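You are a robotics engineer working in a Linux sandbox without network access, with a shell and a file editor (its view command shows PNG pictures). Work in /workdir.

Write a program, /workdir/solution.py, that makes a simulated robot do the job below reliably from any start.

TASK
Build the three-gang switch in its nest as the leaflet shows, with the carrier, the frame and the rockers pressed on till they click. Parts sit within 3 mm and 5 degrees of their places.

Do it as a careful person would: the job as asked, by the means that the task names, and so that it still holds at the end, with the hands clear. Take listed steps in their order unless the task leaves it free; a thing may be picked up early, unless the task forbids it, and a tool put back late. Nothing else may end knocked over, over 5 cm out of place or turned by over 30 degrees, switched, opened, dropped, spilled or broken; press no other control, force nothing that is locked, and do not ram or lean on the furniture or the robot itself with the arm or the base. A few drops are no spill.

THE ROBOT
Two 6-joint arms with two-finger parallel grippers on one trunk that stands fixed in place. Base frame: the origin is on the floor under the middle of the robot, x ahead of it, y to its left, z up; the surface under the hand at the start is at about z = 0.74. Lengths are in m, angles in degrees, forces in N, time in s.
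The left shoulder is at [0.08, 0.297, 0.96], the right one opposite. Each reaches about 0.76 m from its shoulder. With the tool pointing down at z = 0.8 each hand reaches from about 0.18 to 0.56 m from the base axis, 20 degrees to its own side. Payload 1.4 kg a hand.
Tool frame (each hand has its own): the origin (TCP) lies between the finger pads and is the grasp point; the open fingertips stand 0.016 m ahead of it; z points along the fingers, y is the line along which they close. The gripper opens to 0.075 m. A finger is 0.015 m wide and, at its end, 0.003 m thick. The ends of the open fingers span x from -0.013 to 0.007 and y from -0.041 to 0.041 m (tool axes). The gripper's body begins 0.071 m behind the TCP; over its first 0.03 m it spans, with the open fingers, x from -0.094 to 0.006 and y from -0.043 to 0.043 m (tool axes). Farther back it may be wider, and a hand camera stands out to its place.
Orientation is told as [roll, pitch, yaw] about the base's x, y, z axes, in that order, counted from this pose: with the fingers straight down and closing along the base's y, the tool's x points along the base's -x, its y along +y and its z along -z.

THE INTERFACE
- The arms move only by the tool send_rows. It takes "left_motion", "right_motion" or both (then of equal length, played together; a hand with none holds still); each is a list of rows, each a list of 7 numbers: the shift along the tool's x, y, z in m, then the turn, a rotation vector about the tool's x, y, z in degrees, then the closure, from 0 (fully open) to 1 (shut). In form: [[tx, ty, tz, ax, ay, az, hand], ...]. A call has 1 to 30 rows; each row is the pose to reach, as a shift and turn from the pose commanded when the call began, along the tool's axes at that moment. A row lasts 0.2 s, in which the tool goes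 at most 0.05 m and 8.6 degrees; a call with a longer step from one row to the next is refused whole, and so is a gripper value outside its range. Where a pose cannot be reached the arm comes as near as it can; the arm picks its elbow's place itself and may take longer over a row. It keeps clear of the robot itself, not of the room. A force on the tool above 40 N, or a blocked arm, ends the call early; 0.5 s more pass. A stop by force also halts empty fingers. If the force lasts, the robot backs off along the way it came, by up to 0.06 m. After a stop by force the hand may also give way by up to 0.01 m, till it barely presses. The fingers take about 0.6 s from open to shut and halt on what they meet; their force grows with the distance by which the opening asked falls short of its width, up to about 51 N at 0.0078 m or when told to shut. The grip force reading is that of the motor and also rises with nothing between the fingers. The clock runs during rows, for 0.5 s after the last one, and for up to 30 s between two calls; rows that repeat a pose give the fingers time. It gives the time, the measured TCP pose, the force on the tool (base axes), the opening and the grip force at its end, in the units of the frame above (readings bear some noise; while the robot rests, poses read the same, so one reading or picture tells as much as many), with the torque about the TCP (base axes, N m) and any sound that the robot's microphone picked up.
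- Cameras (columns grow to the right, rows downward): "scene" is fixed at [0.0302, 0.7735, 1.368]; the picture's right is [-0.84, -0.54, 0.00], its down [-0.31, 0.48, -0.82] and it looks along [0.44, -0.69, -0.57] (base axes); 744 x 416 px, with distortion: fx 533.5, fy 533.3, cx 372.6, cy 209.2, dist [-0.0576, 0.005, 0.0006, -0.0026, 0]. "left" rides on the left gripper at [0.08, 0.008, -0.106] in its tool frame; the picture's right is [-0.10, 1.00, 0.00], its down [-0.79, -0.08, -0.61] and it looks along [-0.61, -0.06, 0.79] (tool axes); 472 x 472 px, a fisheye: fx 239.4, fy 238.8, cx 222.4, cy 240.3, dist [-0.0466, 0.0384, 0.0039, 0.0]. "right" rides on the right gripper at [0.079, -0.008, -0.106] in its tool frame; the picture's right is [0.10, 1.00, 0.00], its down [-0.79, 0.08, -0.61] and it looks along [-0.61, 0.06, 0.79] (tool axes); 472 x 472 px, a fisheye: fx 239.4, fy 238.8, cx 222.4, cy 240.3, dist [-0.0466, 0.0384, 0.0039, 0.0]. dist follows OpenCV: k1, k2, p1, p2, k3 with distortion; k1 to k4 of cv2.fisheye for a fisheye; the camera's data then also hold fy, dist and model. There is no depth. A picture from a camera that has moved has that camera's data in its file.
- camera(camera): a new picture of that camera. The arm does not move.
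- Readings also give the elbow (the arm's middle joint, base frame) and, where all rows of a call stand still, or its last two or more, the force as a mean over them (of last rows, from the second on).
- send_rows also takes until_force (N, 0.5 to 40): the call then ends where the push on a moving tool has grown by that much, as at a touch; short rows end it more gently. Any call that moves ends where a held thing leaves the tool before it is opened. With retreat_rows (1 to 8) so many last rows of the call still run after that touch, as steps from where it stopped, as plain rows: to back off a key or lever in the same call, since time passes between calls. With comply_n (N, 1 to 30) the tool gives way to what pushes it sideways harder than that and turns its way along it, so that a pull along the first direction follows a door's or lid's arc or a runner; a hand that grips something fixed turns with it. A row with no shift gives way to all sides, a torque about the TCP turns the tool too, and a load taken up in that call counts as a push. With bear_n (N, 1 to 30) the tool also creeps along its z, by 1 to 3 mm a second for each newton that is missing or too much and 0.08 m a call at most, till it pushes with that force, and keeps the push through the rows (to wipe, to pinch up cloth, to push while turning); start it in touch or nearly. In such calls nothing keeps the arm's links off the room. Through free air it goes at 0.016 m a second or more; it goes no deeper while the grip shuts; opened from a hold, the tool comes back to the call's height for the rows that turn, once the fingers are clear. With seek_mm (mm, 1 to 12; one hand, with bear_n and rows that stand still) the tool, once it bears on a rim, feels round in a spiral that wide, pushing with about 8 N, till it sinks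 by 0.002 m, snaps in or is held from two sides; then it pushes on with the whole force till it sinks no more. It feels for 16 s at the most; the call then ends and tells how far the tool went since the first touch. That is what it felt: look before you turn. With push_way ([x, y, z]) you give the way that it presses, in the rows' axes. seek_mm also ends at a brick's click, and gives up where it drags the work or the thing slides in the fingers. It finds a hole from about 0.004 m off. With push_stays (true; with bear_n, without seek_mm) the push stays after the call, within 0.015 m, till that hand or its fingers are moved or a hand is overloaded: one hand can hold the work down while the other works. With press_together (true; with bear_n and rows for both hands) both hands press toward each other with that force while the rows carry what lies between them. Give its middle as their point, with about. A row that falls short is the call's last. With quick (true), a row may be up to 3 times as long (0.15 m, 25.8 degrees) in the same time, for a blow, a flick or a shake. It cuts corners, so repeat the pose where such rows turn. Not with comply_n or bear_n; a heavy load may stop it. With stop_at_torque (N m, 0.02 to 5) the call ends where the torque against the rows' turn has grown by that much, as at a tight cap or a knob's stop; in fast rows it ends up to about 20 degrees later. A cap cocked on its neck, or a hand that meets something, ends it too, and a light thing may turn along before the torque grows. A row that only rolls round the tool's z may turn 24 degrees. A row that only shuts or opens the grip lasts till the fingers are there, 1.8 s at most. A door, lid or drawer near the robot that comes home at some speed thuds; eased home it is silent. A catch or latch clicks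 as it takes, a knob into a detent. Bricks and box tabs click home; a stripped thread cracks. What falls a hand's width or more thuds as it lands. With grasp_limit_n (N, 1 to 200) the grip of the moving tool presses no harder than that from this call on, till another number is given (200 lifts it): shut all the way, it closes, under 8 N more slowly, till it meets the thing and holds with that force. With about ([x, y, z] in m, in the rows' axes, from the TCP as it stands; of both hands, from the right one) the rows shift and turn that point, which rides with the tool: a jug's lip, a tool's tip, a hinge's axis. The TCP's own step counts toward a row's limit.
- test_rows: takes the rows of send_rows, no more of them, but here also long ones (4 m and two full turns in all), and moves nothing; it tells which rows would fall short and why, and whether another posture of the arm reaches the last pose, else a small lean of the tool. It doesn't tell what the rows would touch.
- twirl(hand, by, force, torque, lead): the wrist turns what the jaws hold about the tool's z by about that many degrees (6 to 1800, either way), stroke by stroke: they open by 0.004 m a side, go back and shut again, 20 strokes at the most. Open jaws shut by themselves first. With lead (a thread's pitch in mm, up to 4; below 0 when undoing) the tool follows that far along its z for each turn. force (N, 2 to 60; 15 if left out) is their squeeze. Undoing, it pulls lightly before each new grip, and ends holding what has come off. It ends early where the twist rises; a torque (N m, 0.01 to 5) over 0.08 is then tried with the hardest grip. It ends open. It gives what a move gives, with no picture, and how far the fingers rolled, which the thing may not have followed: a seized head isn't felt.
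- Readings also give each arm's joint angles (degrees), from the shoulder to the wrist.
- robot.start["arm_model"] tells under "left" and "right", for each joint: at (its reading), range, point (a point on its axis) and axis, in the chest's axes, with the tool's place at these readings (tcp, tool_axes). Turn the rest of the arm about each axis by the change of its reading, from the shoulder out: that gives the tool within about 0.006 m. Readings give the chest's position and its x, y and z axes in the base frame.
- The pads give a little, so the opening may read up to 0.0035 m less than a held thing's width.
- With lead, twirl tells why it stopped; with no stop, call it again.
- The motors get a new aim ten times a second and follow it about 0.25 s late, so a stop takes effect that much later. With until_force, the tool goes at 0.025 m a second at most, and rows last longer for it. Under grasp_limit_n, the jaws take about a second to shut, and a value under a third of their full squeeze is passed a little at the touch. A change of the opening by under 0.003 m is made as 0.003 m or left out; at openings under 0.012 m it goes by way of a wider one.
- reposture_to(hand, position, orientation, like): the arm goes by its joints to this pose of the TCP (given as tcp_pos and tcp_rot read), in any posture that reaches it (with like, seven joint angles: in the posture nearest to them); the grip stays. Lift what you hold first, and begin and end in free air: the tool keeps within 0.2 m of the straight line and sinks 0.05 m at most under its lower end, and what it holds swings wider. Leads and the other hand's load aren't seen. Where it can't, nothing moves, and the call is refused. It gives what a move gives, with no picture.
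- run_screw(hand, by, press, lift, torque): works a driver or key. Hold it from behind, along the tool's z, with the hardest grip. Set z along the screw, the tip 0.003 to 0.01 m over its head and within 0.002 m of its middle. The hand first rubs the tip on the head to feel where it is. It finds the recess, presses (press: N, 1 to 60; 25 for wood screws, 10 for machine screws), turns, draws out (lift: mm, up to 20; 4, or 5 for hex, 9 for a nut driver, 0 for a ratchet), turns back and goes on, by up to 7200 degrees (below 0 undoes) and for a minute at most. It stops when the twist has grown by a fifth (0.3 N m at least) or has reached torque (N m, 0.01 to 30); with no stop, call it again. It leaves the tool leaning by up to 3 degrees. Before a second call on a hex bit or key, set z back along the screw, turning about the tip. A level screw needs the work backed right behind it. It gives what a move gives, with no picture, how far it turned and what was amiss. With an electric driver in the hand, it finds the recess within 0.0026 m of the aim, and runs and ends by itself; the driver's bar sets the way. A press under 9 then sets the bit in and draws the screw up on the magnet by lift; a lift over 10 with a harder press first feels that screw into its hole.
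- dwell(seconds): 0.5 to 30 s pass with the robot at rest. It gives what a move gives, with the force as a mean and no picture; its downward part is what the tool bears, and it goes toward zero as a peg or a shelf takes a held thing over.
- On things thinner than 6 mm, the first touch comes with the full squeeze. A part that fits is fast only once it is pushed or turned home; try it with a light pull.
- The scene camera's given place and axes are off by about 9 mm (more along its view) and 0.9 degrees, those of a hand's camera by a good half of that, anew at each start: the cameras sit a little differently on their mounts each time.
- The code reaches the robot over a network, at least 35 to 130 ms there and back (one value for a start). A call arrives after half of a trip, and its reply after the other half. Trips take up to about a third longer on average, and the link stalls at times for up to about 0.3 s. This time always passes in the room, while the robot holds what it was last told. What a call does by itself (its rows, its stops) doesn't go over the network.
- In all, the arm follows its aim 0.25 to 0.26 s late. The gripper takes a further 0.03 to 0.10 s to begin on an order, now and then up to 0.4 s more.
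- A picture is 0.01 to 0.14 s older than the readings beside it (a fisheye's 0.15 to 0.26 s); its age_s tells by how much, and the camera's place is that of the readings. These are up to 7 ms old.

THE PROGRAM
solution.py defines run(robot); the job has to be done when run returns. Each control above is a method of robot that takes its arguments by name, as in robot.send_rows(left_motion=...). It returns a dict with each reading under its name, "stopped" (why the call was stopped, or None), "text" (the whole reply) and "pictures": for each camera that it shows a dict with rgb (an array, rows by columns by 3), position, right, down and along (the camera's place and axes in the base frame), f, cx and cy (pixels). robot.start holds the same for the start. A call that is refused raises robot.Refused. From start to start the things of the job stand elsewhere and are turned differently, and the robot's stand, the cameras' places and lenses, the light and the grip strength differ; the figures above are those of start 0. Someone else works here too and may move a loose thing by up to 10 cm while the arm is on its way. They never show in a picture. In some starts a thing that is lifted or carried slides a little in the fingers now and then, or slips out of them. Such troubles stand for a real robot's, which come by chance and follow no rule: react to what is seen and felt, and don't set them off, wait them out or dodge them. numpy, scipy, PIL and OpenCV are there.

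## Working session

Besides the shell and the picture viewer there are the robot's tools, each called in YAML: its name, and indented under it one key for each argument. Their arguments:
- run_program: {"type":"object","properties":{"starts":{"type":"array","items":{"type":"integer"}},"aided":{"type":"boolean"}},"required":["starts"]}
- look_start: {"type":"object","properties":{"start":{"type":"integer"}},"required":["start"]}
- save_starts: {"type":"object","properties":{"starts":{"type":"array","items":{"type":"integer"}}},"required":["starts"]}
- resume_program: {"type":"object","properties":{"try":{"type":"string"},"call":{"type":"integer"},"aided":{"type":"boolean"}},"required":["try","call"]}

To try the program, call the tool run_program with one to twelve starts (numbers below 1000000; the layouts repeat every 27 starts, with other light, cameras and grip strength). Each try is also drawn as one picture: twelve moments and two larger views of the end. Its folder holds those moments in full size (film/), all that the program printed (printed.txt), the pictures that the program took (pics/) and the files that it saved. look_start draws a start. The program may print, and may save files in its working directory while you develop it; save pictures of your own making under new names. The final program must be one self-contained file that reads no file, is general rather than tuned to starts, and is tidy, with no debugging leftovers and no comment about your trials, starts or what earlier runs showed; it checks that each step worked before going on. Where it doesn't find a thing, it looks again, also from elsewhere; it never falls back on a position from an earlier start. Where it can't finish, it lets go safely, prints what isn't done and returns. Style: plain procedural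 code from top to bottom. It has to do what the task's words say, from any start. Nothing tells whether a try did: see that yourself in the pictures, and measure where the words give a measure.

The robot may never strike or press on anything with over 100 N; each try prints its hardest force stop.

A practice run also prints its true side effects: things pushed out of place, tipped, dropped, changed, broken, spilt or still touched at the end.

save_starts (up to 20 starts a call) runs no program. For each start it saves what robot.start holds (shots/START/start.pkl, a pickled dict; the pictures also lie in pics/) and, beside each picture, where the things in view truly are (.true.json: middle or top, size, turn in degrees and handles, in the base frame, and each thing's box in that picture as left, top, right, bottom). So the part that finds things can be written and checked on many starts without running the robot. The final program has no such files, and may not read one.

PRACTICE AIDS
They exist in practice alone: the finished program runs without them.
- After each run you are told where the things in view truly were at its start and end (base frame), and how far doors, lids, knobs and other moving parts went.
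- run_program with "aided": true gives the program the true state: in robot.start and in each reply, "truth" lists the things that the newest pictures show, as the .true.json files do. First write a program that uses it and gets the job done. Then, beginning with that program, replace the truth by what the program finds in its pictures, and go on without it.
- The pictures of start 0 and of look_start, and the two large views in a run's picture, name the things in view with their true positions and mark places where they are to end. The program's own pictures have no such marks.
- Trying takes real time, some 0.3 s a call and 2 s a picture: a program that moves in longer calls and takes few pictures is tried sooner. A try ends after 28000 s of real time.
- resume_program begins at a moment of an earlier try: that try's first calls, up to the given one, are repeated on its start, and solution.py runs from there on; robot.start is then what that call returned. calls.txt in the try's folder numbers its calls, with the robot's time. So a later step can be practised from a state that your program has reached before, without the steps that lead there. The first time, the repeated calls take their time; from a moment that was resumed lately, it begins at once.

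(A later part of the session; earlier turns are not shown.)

```bash
cd /workdir; sed -n 366,432p lib0.py; cat lib2.py
```

```text
    a, b = (boxes[:, 0] + 2e-5 - points[:, None]) / way, (boxes[:, 1] - 2e-5 - points[:, None]) / way
    return (np.maximum(np.minimum(a, b).max(2), 0) < np.minimum(np.maximum(a, b).min(2), 1)).any(1)


def edge_pixels(pic, T, points, ways):
    """Pixels and outward normals of edge points; T takes them to the camera's frame."""
    pixels = project(pic, apply(T, points))
    along = project(pic, apply(T, points + ways * 1e-4)) - pixels
    along /= norm(along, axis=1, keepdims=True) + 1e-12
    return pixels, np.column_stack([along[:, 1], -along[:, 0]])


def match_edges(pic, T, model, reach, covered=None):
    """Find in the picture the edge nearest to each visible model point."""
    points, sharp = outline(model, inv(T)[:3, 3])
    pixels, normals = edge_pixels(pic, T, points, model.ways)
    seen = in_view(pic, pixels) & ~hidden(model.points, inv(T)[:3, 3], model.boxes)
    if covered is not None:
        seen &= ~lookup(covered, pixels)
    pixels, normals, signs = pixels[seen], normals[seen], model.signs[seen, None]
    if not seen.any():
        return points[seen], pixels, normals, np.zeros(0), np.zeros(0)
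    offsets = np.arange(-np.ceil(2.5 * reach + 1), np.ceil(2.5 * reach + 1) + 0.1, 0.5)
    at = (pixels[:, None] + offsets[:, None] * normals[:, None]).astype(np.float32)
    slope = (cv2.remap(pic["dx"], at, None, cv2.INTER_CUBIC) * normals[:, None, :1]
             + cv2.remap(pic["dy"], at, None, cv2.INTER_CUBIC) * normals[:, None, 1:])
    strength = np.where(signs == 0, norm(slope, axis=2), np.maximum(0, slope[..., 0] * signs))
    peaks = (strength[:, 1:-1] >= strength[:, :-2]) & (strength[:, 1:-1] > strength[:, 2:])
    merit = peaks * np.sqrt(strength[:, 1:-1]) * np.exp(-0.5 * (offsets[1:-1] / (1.5 * reach)) ** 2)
    row, k = np.arange(len(pixels)), merit.argmax(1) + 1
    before, peak, after = strength[row, k - 1], strength[row, k], strength[row, k + 1]
    off = offsets[k] + np.clip(0.25 * (before - after) / np.minimum(before - 2 * peak + after, -1e-6), -0.5, 0.5)
    weights = (merit.max(1) > 0) * peak ** 2 / (peak ** 2 + 16) * np.exp(-0.5 * (off / reach) ** 2)
    return points[seen], pixels + normals * off[:, None], normals, weights * sharp[seen], sharp[seen]


def fit_edges(views, T, spread, reaches=(3, 2, 1.5, 1, 1, 0.7, 0.7), seat=np.eye(4)):
    """Move the pose T till the model's edges lie on those in the pictures.

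    views holds (picture, camera pose, model, covered pixels). spread says how far T may be
    off about (degrees) and along (mm) its own axes; the model sits at seat in T.
    Returns the model's pose and the share of its edges found.
    """
    scale, v, score = np.r_[np.radians(spread[:3]), np.array(spread[3:]) * MM], np.zeros(6), 0.0
    for reach in reaches:
        normal, side, found = np.eye(6), v.copy(), np.zeros(2)
        for pic, camera, model, covered in views:
            start = inv(camera) @ T
            points, pixels, normals, weights, worth = match_edges(pic, start @ twist(v * scale) @ seat, model, reach, covered)
            misses = [((project(pic, apply(start @ twist((v + d) * scale) @ seat, points)) - pixels) * normals).sum(1)
                      for d in np.vstack([np.zeros(6), np.eye(6) * 1e-3])]
            slopes = (np.array(misses[1:]) - misses[0]) / 1e-3
            normal += (slopes * weights) @ slopes.T
            side += (slopes * weights) @ misses[0]
            found += weights.sum(), worth.sum()
        v -= np.linalg.solve(normal, side)
        score = found[0] / max(found[1], 10)
    return T @ twist(v * scale) @ seat, score


def search_edges(pic, T, model, pixels_off, yaws=(0,), scales=(1,), covered=None):
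    """The pose near T (model to camera) whose edges fit best, over shifts, turns and distances."""
    slope = cv2.GaussianBlur(np.dstack([pic["dx"][..., 0], pic["dy"][..., 0]]), (0, 0), 1.2)
    slope /= norm(slope, axis=2, keepdims=True) + 4
    if covered is not None:
        slope[covered] = 0
    pad = 2 * pixels_off + 1
from lib1 import *
from scipy.spatial import ConvexHull

# ---------------------------------------------------------------- the parts
# Each in its own frame: the origin under its middle, the axes as the nest's when it is built in.


def ring(low, high, length, depth, inner_length, inner_depth):
    return ([(0, s * (depth + inner_depth) / 4, low, high, length, (depth - inner_depth) / 2) for s in (-1, 1)]
            + [(s * (length + inner_length) / 4, 0, low, high, (length - inner_length) / 2, inner_depth) for s in (-1, 1)])


GANGS = (-PITCH, 0, PITCH)
FLIPS = (np.eye(4), turn("z", 180))
# Screw heads, rivets and wire holes, which tell how a part lies: the middle, the way it faces and the radius.
DOTS = {
    "bar": [((x, 0, 18.1), (0, 0, 1), 3.1) for x in GANGS] + [((x, s * 4.6, 6), (0, s, 0), 2.3) for x in GANGS for s in (-1, 1)],
    "contact": [((0, s * 8, 3.4), (0, 0, 1), 1.95) for s in (-1, 1)],
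    "terminal": [((0, 0, 18.1), (0, 0, 1), 3.2)] + [((0, s * 5.1, 6), (0, s, 0), 2.3) for s in (-1, 1)],
}


def around(middle, way, radius, count=10):
    """Points on a circle that faces up or along y."""
    angles = np.arange(count)[:, None] * 2 * np.pi / count
    return middle + radius * (np.cos(angles) * [1, 0, 0] + np.sin(angles) * np.cross(way, (1, 0, 0)))


def dot_edges(kind):
    rims = [around(middle, way, 1.05 * radius) for middle, way, radius in DOTS[kind]]
    return [(rim[k - 1], rim[k], 0) for rim in rims for k in range(len(rim))]


MODELS = {
    "bar": solid([([(x, 0, 1.6, 18, 12, 9) for x in GANGS] + [(0, 0, 1.6, 17.3, 60, 2.1)], 0.2)], dot_edges("bar")),
    "contact": solid([([(0, 0, 2, 3.3, 12, 20.6)] + [(s * 5.25, 0, 3.3, 18, 1.5, 13) for s in (-1, 1)], 0)],
                     dot_edges("contact"), 1),
    "terminal": solid([([(0, 0, 1.5, 18, 14, 10)], 0.4)], dot_edges("terminal"), 1),
    "lamp": solid([([(0, 0, 0, 12.5, 8, 14)], 0.3), ([(0, 0, 12.5, 17.8, 7.1, 12.8)], 1.6)], (), 1),
    "carrier": solid([(ring(13, 18, 109, 57, 80.5, 16.5) + [(s * 15, 0, 13, 18, 9.5, 16.5) for s in (-1, 1)]
                       + ring(0, 13, 109, 57, 104.6, 52.6), 0.5)], (), 2),
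    "toggle": solid([([(0, 0, 17.4, 26, 24, 20)], 1.1), ([(0, 0, 12, 17.4, 19, 15)], 0.3), ([(0, 0, 0, 12, 4, 4)], 1.1)]),
    "frame": solid([(ring(4, 9, 118, 72, 91.5, 46), 1.2), (ring(0, 4, 113, 61, 109.5, 57.5), 0)], (), 2),
    "rocker": solid([([(0, 0, 7, 12, 29.4, 44)], 1.2),
                     ([(0, s * 21, 0.2, 7, 29, 2) for s in (-1, 1)] + ring(0, 7, 28, 25, 24.4, 20.4), 0)],
                    rectangle(0, 0, 12.1, 12, 2.5), 1.5),
    "holder": solid([([(0, 0, 0, 22, 140, 44)], 0)], [edge for x in (-48, 0, 48) for edge in rectangle(x, 0, 22.1, 20.5, 16.5)], 3),
    "rest": solid([([(s * 52, 0, 0, 14, 12, 76) for s in (-1, 1)] + [(0, 0, 0, 4, 92, 20)], 0)], (), 3),
}
HULLS = {kind: spans([(0, 0, 0, *model.boxes.max((0, 1))[[2, 0, 1]] * [1, 2, 2] / MM)]) for kind, model in MODELS.items()}
HULLS.update({kind: MODELS[kind].boxes for kind in ("toggle", "frame", "rest")},
             contact=spans([(0, 0, 0, 3.3, 12, 20.6), (0, 0, 0, 18, 12, 13)]))
NEST_BOXES = spans([HOUSING_BOX, (0, 0, -24, -13, 150, 92), (0, 0, -14, -6.6, 125, 30), (0, 0, -14, -6.6, 90, 73)])
# Colours as stretches in (redness, blueness, lightness).
BRASS = [((0.06, -0.3, 0.5), (0.13, -0.65, 0.3)), ((0.13, -0.65, 0.3), (0.08, -1.35, -0.3)), ((0.05, -0.5, -0.2), (0, -1.1, -0.8))]
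BROWN = [((0.2, -0.1, 0.1), (0.42, -0.3, -0.3)), ((0.42, -0.3, -0.3), (0.4, -0.5, -1.3))]
COLOURS = {
    "bar": BRASS, "terminal": BRASS, "holder": BROWN, "rest": BROWN,
    "contact": [((0.25, -0.2, 0.4), (0.55, -0.45, 0)), ((0.55, -0.45, 0), (1.0, -0.8, -1.1)), ((0.3, -0.3, -0.2), (0.42, -0.55, -0.9))],
    "lamp": [((0.4, -0.7, 0.4), (0.58, -1.4, -0.1)), ((0.4, -0.85, -0.4), (0.6, -1.6, -0.6))],
    "carrier": [((0, -0.13, 1), (0, -0.16, 0.1))],
    "toggle": [((-0.04, 0.02, -0.15), (-0.04, 0.02, -1.4))],
    "frame": [((0.11, -0.42, 0.7), (0.13, -0.6, -0.1))],
    "rocker": [((-0.03, 0, 1.1), (-0.04, 0, 0.3))],
}


def corners(boxes):
    return np.stack([np.stack([boxes[:, a, 0], boxes[:, b, 1], boxes[:, c, 2]], -1)
                     for a, b, c in itertools.product((0, 1), repeat=3)], 1)


def size_of(kind):
    return MODELS[kind].boxes.max((0, 1)) * [2, 2, 1]


def middle_of(kind):
    return size_of(kind) * [0, 0, 0.5]


def centre_of(kind, T):
    return apply(T, middle_of(kind))


def likeness(kind, rgb):
    """How well each colour suits the part."""
    colours, best = np.stack(chroma(rgb), -1) / np.float32([0.08, 0.1, 0.3]), np.inf
    for a, b in np.float32(COLOURS[kind]) / np.float32([0.08, 0.1, 0.3]):
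        share = np.clip((colours - a) @ (b - a) / ((b - a) @ (b - a)), 0, 1)
        best = np.minimum(best, ((colours - a - share[..., None] * (b - a)) ** 2).sum(-1))
    return 1 / (1 + (best / 2.2) ** 2)


def not_mat(rgb):
    red, _, light = chroma(rgb)
    return 1 / (1 + np.exp(np.clip((0.15 * np.clip(light, -0.35, 0.5) - 0.2 - red) / 0.02, -20, 20)))


def covered_in(pic):
    if "covered" not in pic:
        pic["covered"] = hand_mask(pic)
    return pic["covered"]


def on_level(pic, pixels, level):
    way, eye = rays(pic, np.asarray(pixels, float)) @ pic["pose"][:3, :3].T, pic["pose"][:3, 3]
    return eye + way * ((level - eye[2]) / np.minimum(way[..., 2], -0.02))[..., None]


def patch_around(pic, at, half, count):
    """An undistorted cut-out that looks straight at a point, and its camera's pose."""
    eye = pic["pose"][:3, 3]
    z = (at - eye) / norm(at - eye)
    x = np.cross(pic["pose"][:3, 1], z)
    view = pose(np.column_stack([x / norm(x), np.cross(z, x) / norm(x), z]), eye)
    focal = count / 2 / half * norm(at - eye)
    u, v = np.meshgrid(*[(np.arange(count) - (count - 1) / 2) / focal] * 2)
    pixels = project(pic, apply(inv(pic["pose"]) @ view, np.dstack([u, v, np.ones_like(u)])))
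    rgb = cv2.remap(balanced(pic), pixels.astype(np.float32), None, cv2.INTER_LINEAR)
    return SimpleNamespace(view=view, focal=focal, count=count, rgb=rgb,
                           valid=in_view(pic, pixels) & ~lookup(covered_in(pic), pixels))


def shadow(patch, T, boxes):
    """The pixels of the cut-out that the boxes at the pose T cover."""
    points = apply(inv(patch.view) @ T, corners(boxes))
    pixels = points[..., :2] / np.maximum(points[..., 2:], 0.01) * patch.focal + (patch.count - 1) / 2
    mask = np.zeros((patch.count * 2,) * 2, np.uint8)
    for box in pixels:
        cv2.fillConvexPoly(mask, cv2.convexHull(np.rint(box * 16 + 4).astype(np.int32)), 255, cv2.LINE_8, 3)
    return cv2.resize(mask, None, fx=0.5, fy=0.5, interpolation=cv2.INTER_AREA).astype(np.float32) / 255


def overlaps(patch, kind, T, slide):
    """How well the part's shape covers its colour, for each shift by up to slide pixels."""
    if not hasattr(patch, "maps"):
        thing = not_mat(patch.rgb) * patch.valid
        own = thing * likeness(kind, patch.rgb)
        patch.maps = [np.float32(m) for m in (0.6 * own + 0.4 * thing - (patch.valid - thing) + 0.6 * ~patch.valid, own)]
    inner = slice(slide, patch.count - slide)
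    shape = shadow(patch, T, MODELS[kind].boxes)[inner, inner]
    rim = cv2.dilate(shape, np.ones((9, 9))) - shape
    return (cv2.matchTemplate(patch.maps[0], shape, cv2.TM_CCORR)
            - cv2.matchTemplate(patch.maps[1], rim, cv2.TM_CCORR)) / (shape.sum() + 1)


def slid_to_fit(patch, kind, T, slide):
    """How well the part's shape fits the cut-out at best when it is slid on the level, and that pose."""
    scores, centre, eye = overlaps(patch, kind, T, slide), centre_of(kind, T), patch.view[:3, 3]
    v, u = np.unravel_index(scores.argmax(), scores.shape)
    sight = apply(inv(patch.view), centre)
    way = patch.view[:3, :3] @ (sight / sight[2] * patch.focal + [u - slide, v - slide, 0])
    return float(scores.max()), shift(*eye + way * (centre[2] - eye[2]) / min(way[2], -1e-3) - centre) @ T


def shape_guesses(pic, kind, at, rest, off):
    """Poses near the point at which the part's shape fits the picture, the best first."""
    radius, middle = norm(size_of(kind)) / 2, apply(rest, middle_of(kind))
    patch, slide = patch_around(pic, at, 1.15 * radius + off, 96), int(48 * off / (1.15 * radius + off))
    centre = on_level(pic, project(pic, apply(inv(pic["pose"]), at)), TABLE + middle[2])
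    return sorted((slid_to_fit(patch, kind, shift(*centre) @ turn("z", yaw) @ shift(*-middle) @ rest, slide)
                   for yaw in np.arange(0, 180 if abs(rest[2, 2]) > 0.99 else 360, 6 if radius > 0.03 else 12)),
                  key=lambda guess: -guess[0])


LYING, PROPPED = (0.3, 0.3, 6, 4, 4, 0.3), (8, 8, 6, 4, 4, 6)


def fit_part(pics, kind, T, spread=LYING, reaches=(3, 2.5, 2, 1.5, 1, 1)):
    """Fit a part near the pose T; spread counts about and along the room's axes."""
    level = shift(*centre_of(kind, T))
    return fit_edges([(pic, pic["pose"], MODELS[kind], covered_in(pic)) for pic in pics], level, spread, reaches, inv(level) @ T)


def shape_score(pic, kind, T):
    patch = patch_around(pic, centre_of(kind, T), 0.575 * norm(size_of(kind)) + 0.008, 96)
    return float(overlaps(patch, kind, T, 0)[0, 0])


def colours_at(pic, T, points, boxes):
    """The colours of those points of a body at T that are in plain view."""
    pixels = project(pic, apply(inv(pic["pose"]) @ T, points))
    seen = in_view(pic, pixels) & ~lookup(covered_in(pic), pixels) & ~hidden(points, (inv(T) @ pic["pose"])[:3, 3], boxes)
    return lookup(balanced(pic), pixels[seen])


def dots_score(pic, kind, T):
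    """Above 0 if the part's dots show where they should, below if they do not."""
    scores = []
    for middle, way, radius in DOTS.get(kind, ()):
        sight = (inv(T) @ pic["pose"])[:3, 3] - np.array(middle) * MM
        dot, rim = (colours_at(pic, T, around(middle, way, share * radius) * MM, MODELS[kind].boxes) for share in (0.45, 1.35))
        if sight @ way > 0.3 * norm(sight) and min(len(dot), len(rim)) > 5:
            contrast = np.median(np.stack(chroma(dot), -1), 0) - np.median(np.stack(chroma(rim), -1), 0)
            scores.append(min(norm(contrast / [0.3, 0.3, 0.9]), 1) - 0.5)
    return np.mean(scores or 0)


def refit(pic, kind, T, spread=LYING):
    """A part's pose in a picture, from one that is some millimetres off, and a score from 0 to 1 for the fit."""
    centre, radius = centre_of(kind, T), norm(size_of(kind)) / 2
    patch, slide = patch_around(pic, centre, 1.15 * radius + 0.008, 96), int(48 * 0.008 / (1.15 * radius + 0.008))
    T = slid_to_fit(patch, kind, T, slide)[1]
    T, edges = fit_part([pic], kind, T, spread, (3, 2.5, 2, 1.5, 1, 1) if spread is LYING else (8, 8, 6, 6, 4, 4, 3, 3, 2, 1.5, 1, 1))
    return T, (shape_score(pic, kind, T) + edges) / 2 + 0.15 * dots_score(pic, kind, T)


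def locate(pics, kind, at, rest, off, spread=LYING):
    """The part near a point, lying in the given way, with its score."""
    best, tried = SimpleNamespace(kind=kind, pose=shift(*at[:2], TABLE), score=0.0), []
    for guessed, T in shape_guesses(pics[0], kind, at, rest, off):
        if len(tried) == 4 or (tried and guessed < tried[0][0] - 0.15):
            break
        if all(min(angle(T @ flip, U) for flip in FLIPS) > 20 for _, U in tried):
            tried.append((guessed, T))
            T, score = refit(pics[0], kind, T, spread)
            score = np.mean([score] + [refit(pic, kind, T, spread)[1] for pic in pics[1:]])
            if score > best.score:
                best.pose, best.score = T, score
    return best


@functools.cache
def rests_of(kind):
    """The ways in which the part can lie on a level surface, the upright one first."""
    boxes = HULLS[kind]
    points, volumes = corners(boxes).reshape(-1, 3), np.prod(boxes[:, 1] - boxes[:, 0], axis=1)
    weight, hull, rests = volumes @ boxes.mean(1) / volumes.sum(), ConvexHull(points), [np.eye(4)]
    for plane in hull.equations:
        down = plane[:3] * (1 if plane[0] + plane[1] > 0 else [-1, -1, 1])
        foot = weight - plane[:3] * (plane[:3] @ weight + plane[3])
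        stable = (hull.equations[:, :3] @ foot + hull.equations[:, 3]).max() < 1e-6
        if stable and all(rest[2, :3] @ down > -0.98 for rest in rests):
            axis = np.cross(down, (0, 0, -1)) + [1e-9, 0, 0]
            T = twist(np.r_[axis / norm(axis) * np.arccos(np.clip(-down[2], -1, 1)), 0, 0, 0])
            if -plane[3] - plane[:3] @ weight < 0.015 or not rests:
                rests.append(shift(z=-apply(T, points)[:, 2].min()) @ T)
    return rests


def rest_of(part):
    """How the part lies, whichever way it is turned."""
    return max(rests_of(part.kind), key=lambda rest: max(rest[2, :3] @ (part.pose @ flip)[2, :3] for flip in FLIPS))


def recognise(pics, kind, at, off, upright, likely=None):
    """The part near a point. Unless it is known to stand upright, all ways of lying are tried, the likely one favoured."""
    rests = rests_of(kind)[:1] if upright else rests_of(kind)
    found = [locate(pics, kind, at, rest, off) for rest in rests]
    merits = [part.score + 0.04 * (rest is likely) for part, rest in zip(found, rests)]
    note("rests", r1(merits, 2)) if len(merits) > 1 and len(pics) > 1 else None
    if kind == "frame" and max(merits) < 0.85:
        found += [locate(pics, kind, at, shift(z=height), off, PROPPED) for height in (0, 0.01)]
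        merits += [part.score - 0.04 for part in found[-2:]]
    best = found[np.argmax(merits)]
    best.upright = upright
    return best


# ---------------------------------------------------------------- surveying the table

FIXTURES = ("holder", "rest")
COUNTS = dict(holder=1, carrier=1, frame=1, rest=1, rocker=3, bar=1, toggle=3, contact=3, terminal=3, lamp=1)


def view_worth(pic, places):
    """Near and steep views are the best."""
    way = places - pic["pose"][:3, 3]
    return way[..., 2] ** 4 / (way ** 2).sum(-1) ** 4


def best_views(pics, at, radius):
    ring = at + radius * np.array([(0, 0, 0), (1, 0, 0), (-1, 0, 0), (0, 1, 0), (0, -1, 0)])

    def worth(pic):
        pixels = project(pic, apply(inv(pic["pose"]), ring))
        return view_worth(pic, at) * np.mean(in_view(pic, pixels) & ~lookup(covered_in(pic), pixels)) ** 12

    return sorted(pics, key=worth, reverse=True)


def footprint(places, T, boxes, margin):
    mask = np.zeros(places.shape[:2], np.uint8)
    for box in apply(T, corners(boxes + [[-margin], [margin]])):
        cv2.fillConvexPoly(mask, cv2.convexHull(np.rint((box[:, :2] - places[0, 0, :2]) / 0.002).astype(np.int32)), 1)
    return mask > 0


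def spots_of(evidence, places, kind):
    """The places with most of a part's colour."""
    side = int(norm(size_of(kind)[:2]) / 0.002 * 0.8) | 1
    amount, spots = cv2.GaussianBlur(cv2.blur(evidence, (side, side)), (0, 0), side / 5), []
    while len(spots) < COUNTS[kind] + 4 and amount.max() > 0.04:
        v, u = np.unravel_index(amount.argmax(), amount.shape)
        spots.append(places[v, u])
        cv2.circle(amount, (int(u), int(v)), side, 0, -1)
    return spots


def room_on_mat(things, places):
    """For each place, how far it is from the mat's edge and from large things that stand on it."""
    green = cv2.morphologyEx(np.uint8(things < 0.3), cv2.MORPH_OPEN, np.ones((9, 9)))
    mat = np.zeros_like(green)
    cv2.fillConvexPoly(mat, cv2.convexHull(max(cv2.findContours(green, cv2.RETR_EXTERNAL, cv2.CHAIN_APPROX_SIMPLE)[0],
                                               key=cv2.contourArea)), 1)
    large = cv2.morphologyEx(np.uint8(things > 0.5), cv2.MORPH_OPEN, np.ones((39, 39))) > 0
    mat[large & ~footprint(places, S.nest, NEST_BOXES, 0.05) | (places[..., 0] > 0.82)] = 0
    return cv2.distanceTransform(np.pad(mat, 1), cv2.DIST_L2, 3)[1:-1, 1:-1] * 0.002


def survey(pics, untouched=False):
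    """Find all loose parts and the fixtures in pictures of the whole table."""
    total, weight = 0, 1e-9
    for pic in pics:
        rgb, valid, places = from_above(pic, TABLE + 0.012)
        worth = valid * view_worth(pic, places)
        total, weight = total + rgb * worth[..., None], weight + worth
    rgb = np.float32(total / weight[..., None])
    things = np.float32(not_mat(rgb))
    S.places, S.room = places, room_on_mat(things, places)
    things[(S.room < 0.007) | footprint(places, S.nest, NEST_BOXES, 0.003)] = 0
    found = []
    for kinds in (("holder", "carrier", "frame"), ("rest", "rocker", "bar"), ("toggle", "contact", "terminal", "lamp")):
        offers = []
        for kind in (kind for kind in kinds if missing(kind, found)):
            radius, evidence = norm(size_of(kind)[:2]) / 2, things * likeness(kind, rgb)
            for at in spots_of(evidence, places, kind):
                upright = kind in FIXTURES or untouched or any(
                    old.kind == kind and old.upright and norm((old.pose[:3, 3] - at)[:2]) < 0.008 + radius / 2 for old in S.loose)
                part = recognise(best_views(pics, at, radius)[:1], kind, at, 0.008 + radius / 4, upright)
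                mask = footprint(places, part.pose, HULLS[kind], 0)
                offers.append((part.score + 0.4 * evidence[mask].sum() / (mask.sum() + 1), part))
                note("offer", kind, r1(at[:2], 3), "%.2f %.2f" % (part.score, offers[-1][0]))
        for merit, part in sorted(offers, key=lambda offer: -offer[0]):
            taken = any(inside(apply(inv(other.pose), centre_of(part.kind, part.pose)), HULLS[other.kind], 0.008)
                        for other in found if other.kind not in ("frame", "rest") and part.kind != "rest")
            if missing(part.kind, found) and merit > 0.55 and not taken:
                things[footprint(places, part.pose, HULLS[part.kind], 0.003)] = 0
                found.append(part)
    S.loose = [part for part in found if part.kind not in FIXTURES]
    S.fixtures = [part for part in found if part.kind in FIXTURES]


def missing(kind, parts):
    return COUNTS[kind] - sum(part.kind == kind for part in parts) - sum(built == kind for built, _ in S.built)
```

```bash
cd /workdir; cat lib3.py
```

```text
from lib2 import *

# ---------------------------------------------------------------- where the parts go
# seats: in the nest's frame. depth: how far a part sinks once it meets its rim. lead: the outline that meets
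# the rim, and its height on the part. press: for a part that clicks, the fingers' opening to press it. All in mm.

FITS = {
    "bar": dict(seats=[(0, 17.95, -10)], depth=9.5, lead=(72, 9, 0.5)),
    "contact": dict(seats=[(x, 0.4, -10) for x in GANGS], depth=9.5, lead=(12, 20.4, 0.5)),
    "terminal": dict(seats=[(x, -17.35, -10) for x in GANGS], depth=9.5, lead=(14, 10, 0.5)),
    "lamp": dict(seats=[(44.45, 0.25, -10)], depth=9.5, lead=(8, 14, 0.5)),
    "carrier": dict(seats=[(0, 0, -4)], depth=4, lead=(104.6, 52.6, 0), press=35),
    "toggle": dict(seats=[(x, 0, -4) for x in GANGS], depth=5.8, lead=(19, 15, 12)),
    "frame": dict(seats=[(0, 0, 9)], depth=5, lead=(109.5, 57.5, 0), press=56),
    "rocker": dict(seats=[(x, 0, 14.6) for x in GANGS], depth=7.4, lead=(24.4, 20.4, 0), press=14),
}
# Where a part may be gripped: a box of it, and the axes along which the fingers may close on that.
HOLDS = {
    "bar": [((0, 0, 1.6, 18, 12, 9), "yz"), ((0, 0, 1.6, 18, 72, 9), "x")] + [((x, 0, 1.6, 18, 12, 9), "y") for x in (-30, 30)],
    "contact": [((0, 0, 2, 18, 12, 13), "xy")],
    "terminal": [((0, 0, 1.5, 18, 14, 10), "xy")],
    "lamp": [((0, 0, 0.5, 16.5, 8, 14), "xy")],
    "carrier": [((0, 0, 0, 18, 109, 57), "y")],
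    "toggle": [((0, 0, 17.4, 26, 24, 20), "xy")],
    "frame": [((0, 0, 4, 9, 118, 72), "y")] + [((0, y, 4, 9, 91, 13), "y") for y in (-29.5, 29.5)]
    + [((x, 0, 4, 9, 13.25, 46), "x") for x in (-52.4, 52.4)],
    "rocker": [((0, 0, 7, 12, 29.4, 44), "x"), ((0, 0, 0, 12, 29, 44), "y")],
}
UNFIT = {("contact", "y"): 4, ("bar", "x"): 2, ("bar", "z"): np.inf}
TIP = np.array([0, 0, 0.016])


def seat_of(kind, number):
    return shift(*np.array(FITS[kind]["seats"][number]) * MM)


# ---------------------------------------------------------------- room for the hand

@functools.cache
def hand_points():
    """Points all over the shut hand, how they move as it opens, and the room that each should keep."""
    z, share, outside, side = np.meshgrid(np.r_[16:-4:-2.5, -4:-63:-6], np.linspace(0, 1, 5), (0, 1), (-1, 1))
    back, thick = np.interp(-z, [-16, 6, 51], [-8, -26, -97]), np.interp(-z, [-16, 6, 45], [3, 6.5, 22])
    fingers = np.stack([7 + share * (back - 7), side * outside * (thick + share * (3 - thick)), z], -1).reshape(-1, 3)
    body = list(itertools.product((-97, -45, 7), (-43, 0, 43), (-60, -100)))
    points = np.vstack([fingers * MM, np.array(body) * MM, CAMERA_BOX])
    ways = np.zeros_like(points)
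    ways[:side.size, 1] = side.ravel() / 2
    return points, ways, np.clip(0.06 * (TIP[2] - points[:, 2]) - 0.5 * MM, 0, 2.5 * MM)


def clearance(poses, gaps, things):
    """For each tool pose, the least distance of the hand from the things, each a pose and its boxes."""
    points, ways, keep = hand_points()
    points = (points + ways * np.reshape(gaps, (-1, 1, 1))) @ poses[:, :3, :3].swapaxes(1, 2) + poses[:, None, :3, 3]
    distance = np.full(points.shape[:2], 0.02)
    low = np.nonzero(points[..., 2] < TABLE + 0.07)
    for T, boxes in things:
        local = apply(inv(T), points[low])
        near = ((local > boxes.min((0, 1)) - 0.01) & (local < boxes.max((0, 1)) + 0.01)).all(1)
        at, local = (low[0][near], low[1][near]), local[near, None]
        distance[at] = np.minimum(distance[at], np.maximum(boxes[:, 0] - local, local - boxes[:, 1]).max(2).min(1))
    return (distance - keep).min(1)


def headroom(poses, gaps):
    """For each tool pose, the height of the hand's lowest point above the table."""
    points = np.vstack([np.array([(7, 3, 16), (-8, 3, 16), (-99, 24, -49)]) * MM, CAMERA_BOX])
    points[:, 1] = np.abs(points[:, 1])
    up = poses[..., 2, :3] * [1, 0, 1] - np.abs(poses[..., 2, :3]) * [0, 1, 0]
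    return (up @ points.T).min(-1) + up[..., 1] * gaps / 2 + poses[..., 2, 3] - TABLE


def assembly(nest):
    return [(nest, NEST_BOXES)] + [(nest @ seat_of(kind, number), HULLS[kind]) for kind, number in S.built]


def without(parts, part):
    return [other for other in parts if other is not part]


def obstacles(part=None):
    return assembly(S.nest) + [(other.pose, HULLS[other.kind]) for other in without(S.loose + S.fixtures, part)]


def strain(hand, poses):
    """How awkward the tool poses are for the arm; endless where it does not reach."""
    q, spare = inverse(hand, poses)
    margin = np.degrees(np.minimum(q - JOINT_LOW, JOINT_HIGH - q)).min(-1)
    return np.where((spare > 2 * MM) & (margin > 0), 4 * MM / np.maximum(spare, MM) + 3 / (np.abs(margin) + 2), np.inf)


def tilt_of(poses):
    return np.degrees(np.arctan2(-poses[..., 2, 0], -poses[..., 2, 2]))


# ---------------------------------------------------------------- grips

@functools.cache
def grips_of(kind):
    """Tool poses in the part's frame, the widths that they grip, and how poor a hold each gives."""
    tools = np.array([aimed((0, 0, 0), 0, pitch) @ shift(*-TIP) for pitch in range(-177, 180, 3)])
    found = []
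    for box, axes in HOLDS[kind]:
        low, high = spans([box])[0]
        for axis, flip in itertools.product(axes, FLIPS):
            face = shift(*(low + high) / 2) @ {"x": turn("z", 90), "y": np.eye(4), "z": turn("x", 90)}[axis] @ flip
            long, wide, tall = np.abs(face[:3, :3].T @ (high - low))
            spots = np.mgrid[(MM - long) / 2:long / 2:MM, 0:1, (MM - tall) / 2:tall / 2:MM].reshape(3, -1).T
            along = np.linspace(-1, 1, 7 + 2 * int(long / 0.025)) * (long / 2 + 2 * MM)
            for u, v in itertools.product(along, np.arange(tall / 2 - 1.5 * MM, -tall / 2 - 4 * MM, -1.5 * MM)):
                x, _, behind = np.moveaxis((spots - (u, 0, v)) @ tools[:, :3, :3] * [1, 1, -1], -1, 0)
                touched = (behind > 0) & (behind < 0.025) & (x < 7 * MM) & (x > -7 * MM - 0.8 * behind)
                area = touched.sum(1) + 1e-9
                deep, middle = (touched * behind).sum(1) / area, apply(face, touched @ spots / area[:, None])
                cost = (45 / np.minimum(area, 110) + 2.5 * MM / np.clip(deep, MM, 4 * MM) + deep / 0.02
                        + norm(middle[:, :2], axis=1) / 0.03)
                good = (area > 22) & (deep > 1.5 * MM)
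                found.append((face @ shift(u, 0, v) @ tools[good], np.full(good.sum(), wide), cost[good],
                              np.full(good.sum(), UNFIT.get((kind, axis), 0))))
    poses, widths, costs, unfit = (np.concatenate(column) for column in zip(*found))
    return SimpleNamespace(poses=poses, widths=widths, costs=costs, unfit=unfit)


def tightness(room):
    return np.where(room > 0.5 * MM, (1.5 * MM / np.maximum(room, 0.5 * MM)) ** 2, np.inf)


def cheapest(costs, extra):
    """The least cost, with what extra adds to it for some indices, and its index."""
    order, best = np.argsort(costs), (np.inf, None)
    for first in range(0, min(np.isfinite(costs).sum(), 6000), 150):
        batch = order[first:first + 150]
        if costs[batch[0]] + 0.1 > best[0]:
            break
        totals = costs[batch] + extra(batch)
        best = min(best, (totals.min(), batch[totals.argmin()]), key=lambda found: found[0])
    return best


def opening(widths, skew=0):
    return np.minimum(widths + 0.011 + 0.03 * abs(np.sin(np.radians(skew))), OPEN)


def lying_costs(kind, T):
    """For each grip, how near the hand comes to the table with the part at T."""
    grips = grips_of(kind)
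    return tightness(headroom(T @ grips.poses, opening(grips.widths)))


def skewed(part, skew):
    """The part's pose once fingers that close askew have turned it."""
    centre = centre_of(part.kind, part.pose)
    return shift(*centre) @ turn("z", skew) @ shift(*-centre) @ part.pose


def taking(hand, part, skew=0):
    """The costs of all grips on a loose part: those quickly known, and a function for the rest."""
    grips, T = grips_of(part.kind), skewed(part, skew)
    tools, things = T @ grips.poses, obstacles(part) + [(part.pose, HULLS[part.kind])]

    def extra(some):
        gaps = opening(grips.widths[some], skew)
        room = np.minimum(clearance(tools[some], gaps, things), clearance(shift(z=0.012) @ tools[some], gaps, things))
        shut = clearance(tools[some], grips.widths[some] + 0.004, [(T, HULLS[part.kind])])
        return tightness(room) + np.where(shut > 0, 0, np.inf)

    steep = np.maximum(0, np.abs(tilt_of(tools) - 10) - 25) / 25
    level = np.where(np.abs(tools[:, 2, 1]) < 0.5, 0, np.inf)
    failed = sum(1.5 * ((grips.poses[:, :3, :3] * plan_grip[:3, :3]).sum((1, 2)) > 2.93)
                 for plan_hand, kind, plan_grip in S.failed if (plan_hand, kind) == (hand, part.kind))
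    return grips.costs + lying_costs(part.kind, T) + strain(hand, tools) + steep + level + failed + abs(skew) / 10, extra


def seating(hand, kind, seat):
    """The same for putting the part on its seat."""
    grips = grips_of(kind)
    tools = seat @ shift(z=0.35 * FITS[kind]["depth"] * MM) @ grips.poses
    things = obstacles()
    costs = 2 * strain(hand, tools) + ((tilt_of(tools) - 12) / 17) ** 2 + tightness(headroom(tools, grips.widths))
    return costs + grips.unfit, lambda some: tightness(np.minimum(clearance(tools[some], grips.widths[some] - 0.002, things),
                                                                  clearance(tools[some], grips.widths[some] + 0.005, things)))


# ---------------------------------------------------------------- plans
# A plan takes a part with one hand and grip, and brings it to its seat or to a place on the mat.

NO_PLAN = SimpleNamespace(cost=np.inf)
SKEWS = (0, 12, -12, 24, -24, 36, -36)


def better(*plans):
    return min(plans, key=lambda plan: plan.cost)


def direct_plan(part, number):
    """The best way to put the part on its seat with one grip."""
    best = NO_PLAN
    for skew, hand in itertools.product(SKEWS, HANDS):
        if best.cost < 3 + abs(skew) / 10:
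            break
        first, first_extra = taking(hand, part, skew)
        for flip in FLIPS if first.min() < best.cost else ():
            seat = seat_of(part.kind, number) @ flip
            then, then_extra = seating(hand, part.kind, S.nest @ seat)
            cost, grip = cheapest(np.where(first + then < best.cost, first + then, np.inf),
                                  lambda some: first_extra(some) + then_extra(some))
            best = better(best, SimpleNamespace(cost=cost, part=part, hand=hand, grip=grip, skew=skew, seat=seat, place=None))
    return best


def last_grips(kind, number, rest):
    """For each hand, the best grip for the seat among those that the part allows when it lies like this."""
    found, grips = [], grips_of(kind)
    level = np.where(np.abs((rest @ grips.poses)[:, 2, 1]) < 0.5, 0, np.inf)
    for hand in HANDS:
        options = []
        for flip in FLIPS:
            costs, extra = seating(hand, kind, S.nest @ seat_of(kind, number) @ flip)
            options.append(cheapest(costs + grips.costs + level + lying_costs(kind, shift(z=TABLE) @ rest), extra))
        found.append((*min(options, key=lambda option: option[0]), hand))
    return [option for option in found if np.isfinite(option[0])]


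def free_places(part, rest):
    """Poses on free mat, and what each costs for its lack of room and its distance from the nest."""
    spots, room = S.places[::10, ::10].reshape(-1, 3) * [1, 1, 0] + [0, 0, TABLE], S.room[::10, ::10].ravel()
    for T, boxes in obstacles(part):
        local = apply(inv(T), spots + [0, 0, 0.01])[:, None]
        room = np.minimum(room, norm(np.maximum(0, np.maximum(boxes[:, 0] - local, local - boxes[:, 1])), axis=2).min(1))
    room = room - norm(size_of(part.kind)) / 2
    good = (room > 0.015) & (spots[:, 0] > 0.3) & (spots[:, 0] < 0.6) & (np.abs(spots[:, 1]) < 0.48)
    centred = shift(*-centre_of(part.kind, rest)[:2]) @ rest
    places = np.tile([turn("z", yaw) @ centred for yaw in range(0, 360, 15)], (good.sum(), 1, 1))
    places[:, :3, 3] += np.repeat(spots[good], 24, axis=0)
    return places, np.repeat(0.02 / np.minimum(room, 0.05)[good] + norm(spots - S.nest[:3, 3], axis=1)[good], 24)


def place_for(part, rest, users, away_from=None):
    """The cheapest free place at which all these hands and grips can be used: its cost and pose."""
    places, costs = free_places(part, rest)
    grips, things = grips_of(part.kind), obstacles(part)
    for hand, grip in users:
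        costs = costs + strain(hand, places @ grips.poses[grip]) + 0.004 / np.maximum(inverse(hand, places @ grips.poses[grip])[1], MM)
    if away_from is not None:
        costs[norm(places[:, :3, 3] - away_from, axis=1) < 0.22] = np.inf
    cost, index = cheapest(costs, lambda some: sum(
        tightness(clearance(places[some] @ grips.poses[grip], opening(grips.widths[grip]), things) / 4) for _, grip in users))
    return cost, None if index is None else places[index]


def staging_plan(part, number, away_from=None):
    """The best way to lay the part down so that a good grip for its seat becomes possible."""
    best, kind, now = NO_PLAN, part.kind, rest_of(part)
    choices = []
    for index, rest in enumerate(rests_of(kind)):
        if rest[2, 2] > now[2, 2] + 0.1 or rest is now:
            wobbly = 4 * (kind == "toggle" and index == 0) + 3 * (rest is not now)
            lasts = last_grips(kind, number, rest) or [(15 - 5 * rest[2, 2], None, None)] * (rest is not now)
            choices += [(cost + wobbly, rest @ flip, grip, hand) for cost, grip, hand in lasts for flip in FLIPS[:1 + (index > 0)]]
    for skew, hand in itertools.product(SKEWS, HANDS):
        first, first_extra = taking(hand, part, skew)
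        for last_cost, rest, last_grip, last_hand in choices:
            level = np.where(np.abs((rest @ grips_of(kind).poses)[:, 2, 1]) < 0.5, 0, np.inf)
            costs = first + level + lying_costs(kind, shift(z=TABLE) @ rest) / 2 + last_cost
            cost, grip = cheapest(np.where(costs + 1.3 < best.cost, costs, np.inf), first_extra)
            if cost + 1.3 < best.cost:
                users = [(hand, grip)] + [(last_hand, last_grip)] * (last_hand is not None)
                more, place = place_for(part, rest, users, away_from)
                best = better(best, SimpleNamespace(cost=cost + more, part=part, hand=hand, grip=grip, skew=skew, seat=None, place=place))
    return best


def plan_for(part, number):
    direct = direct_plan(part, number)
    return direct if direct.cost < 6 else better(direct, staging_plan(part, number))
```

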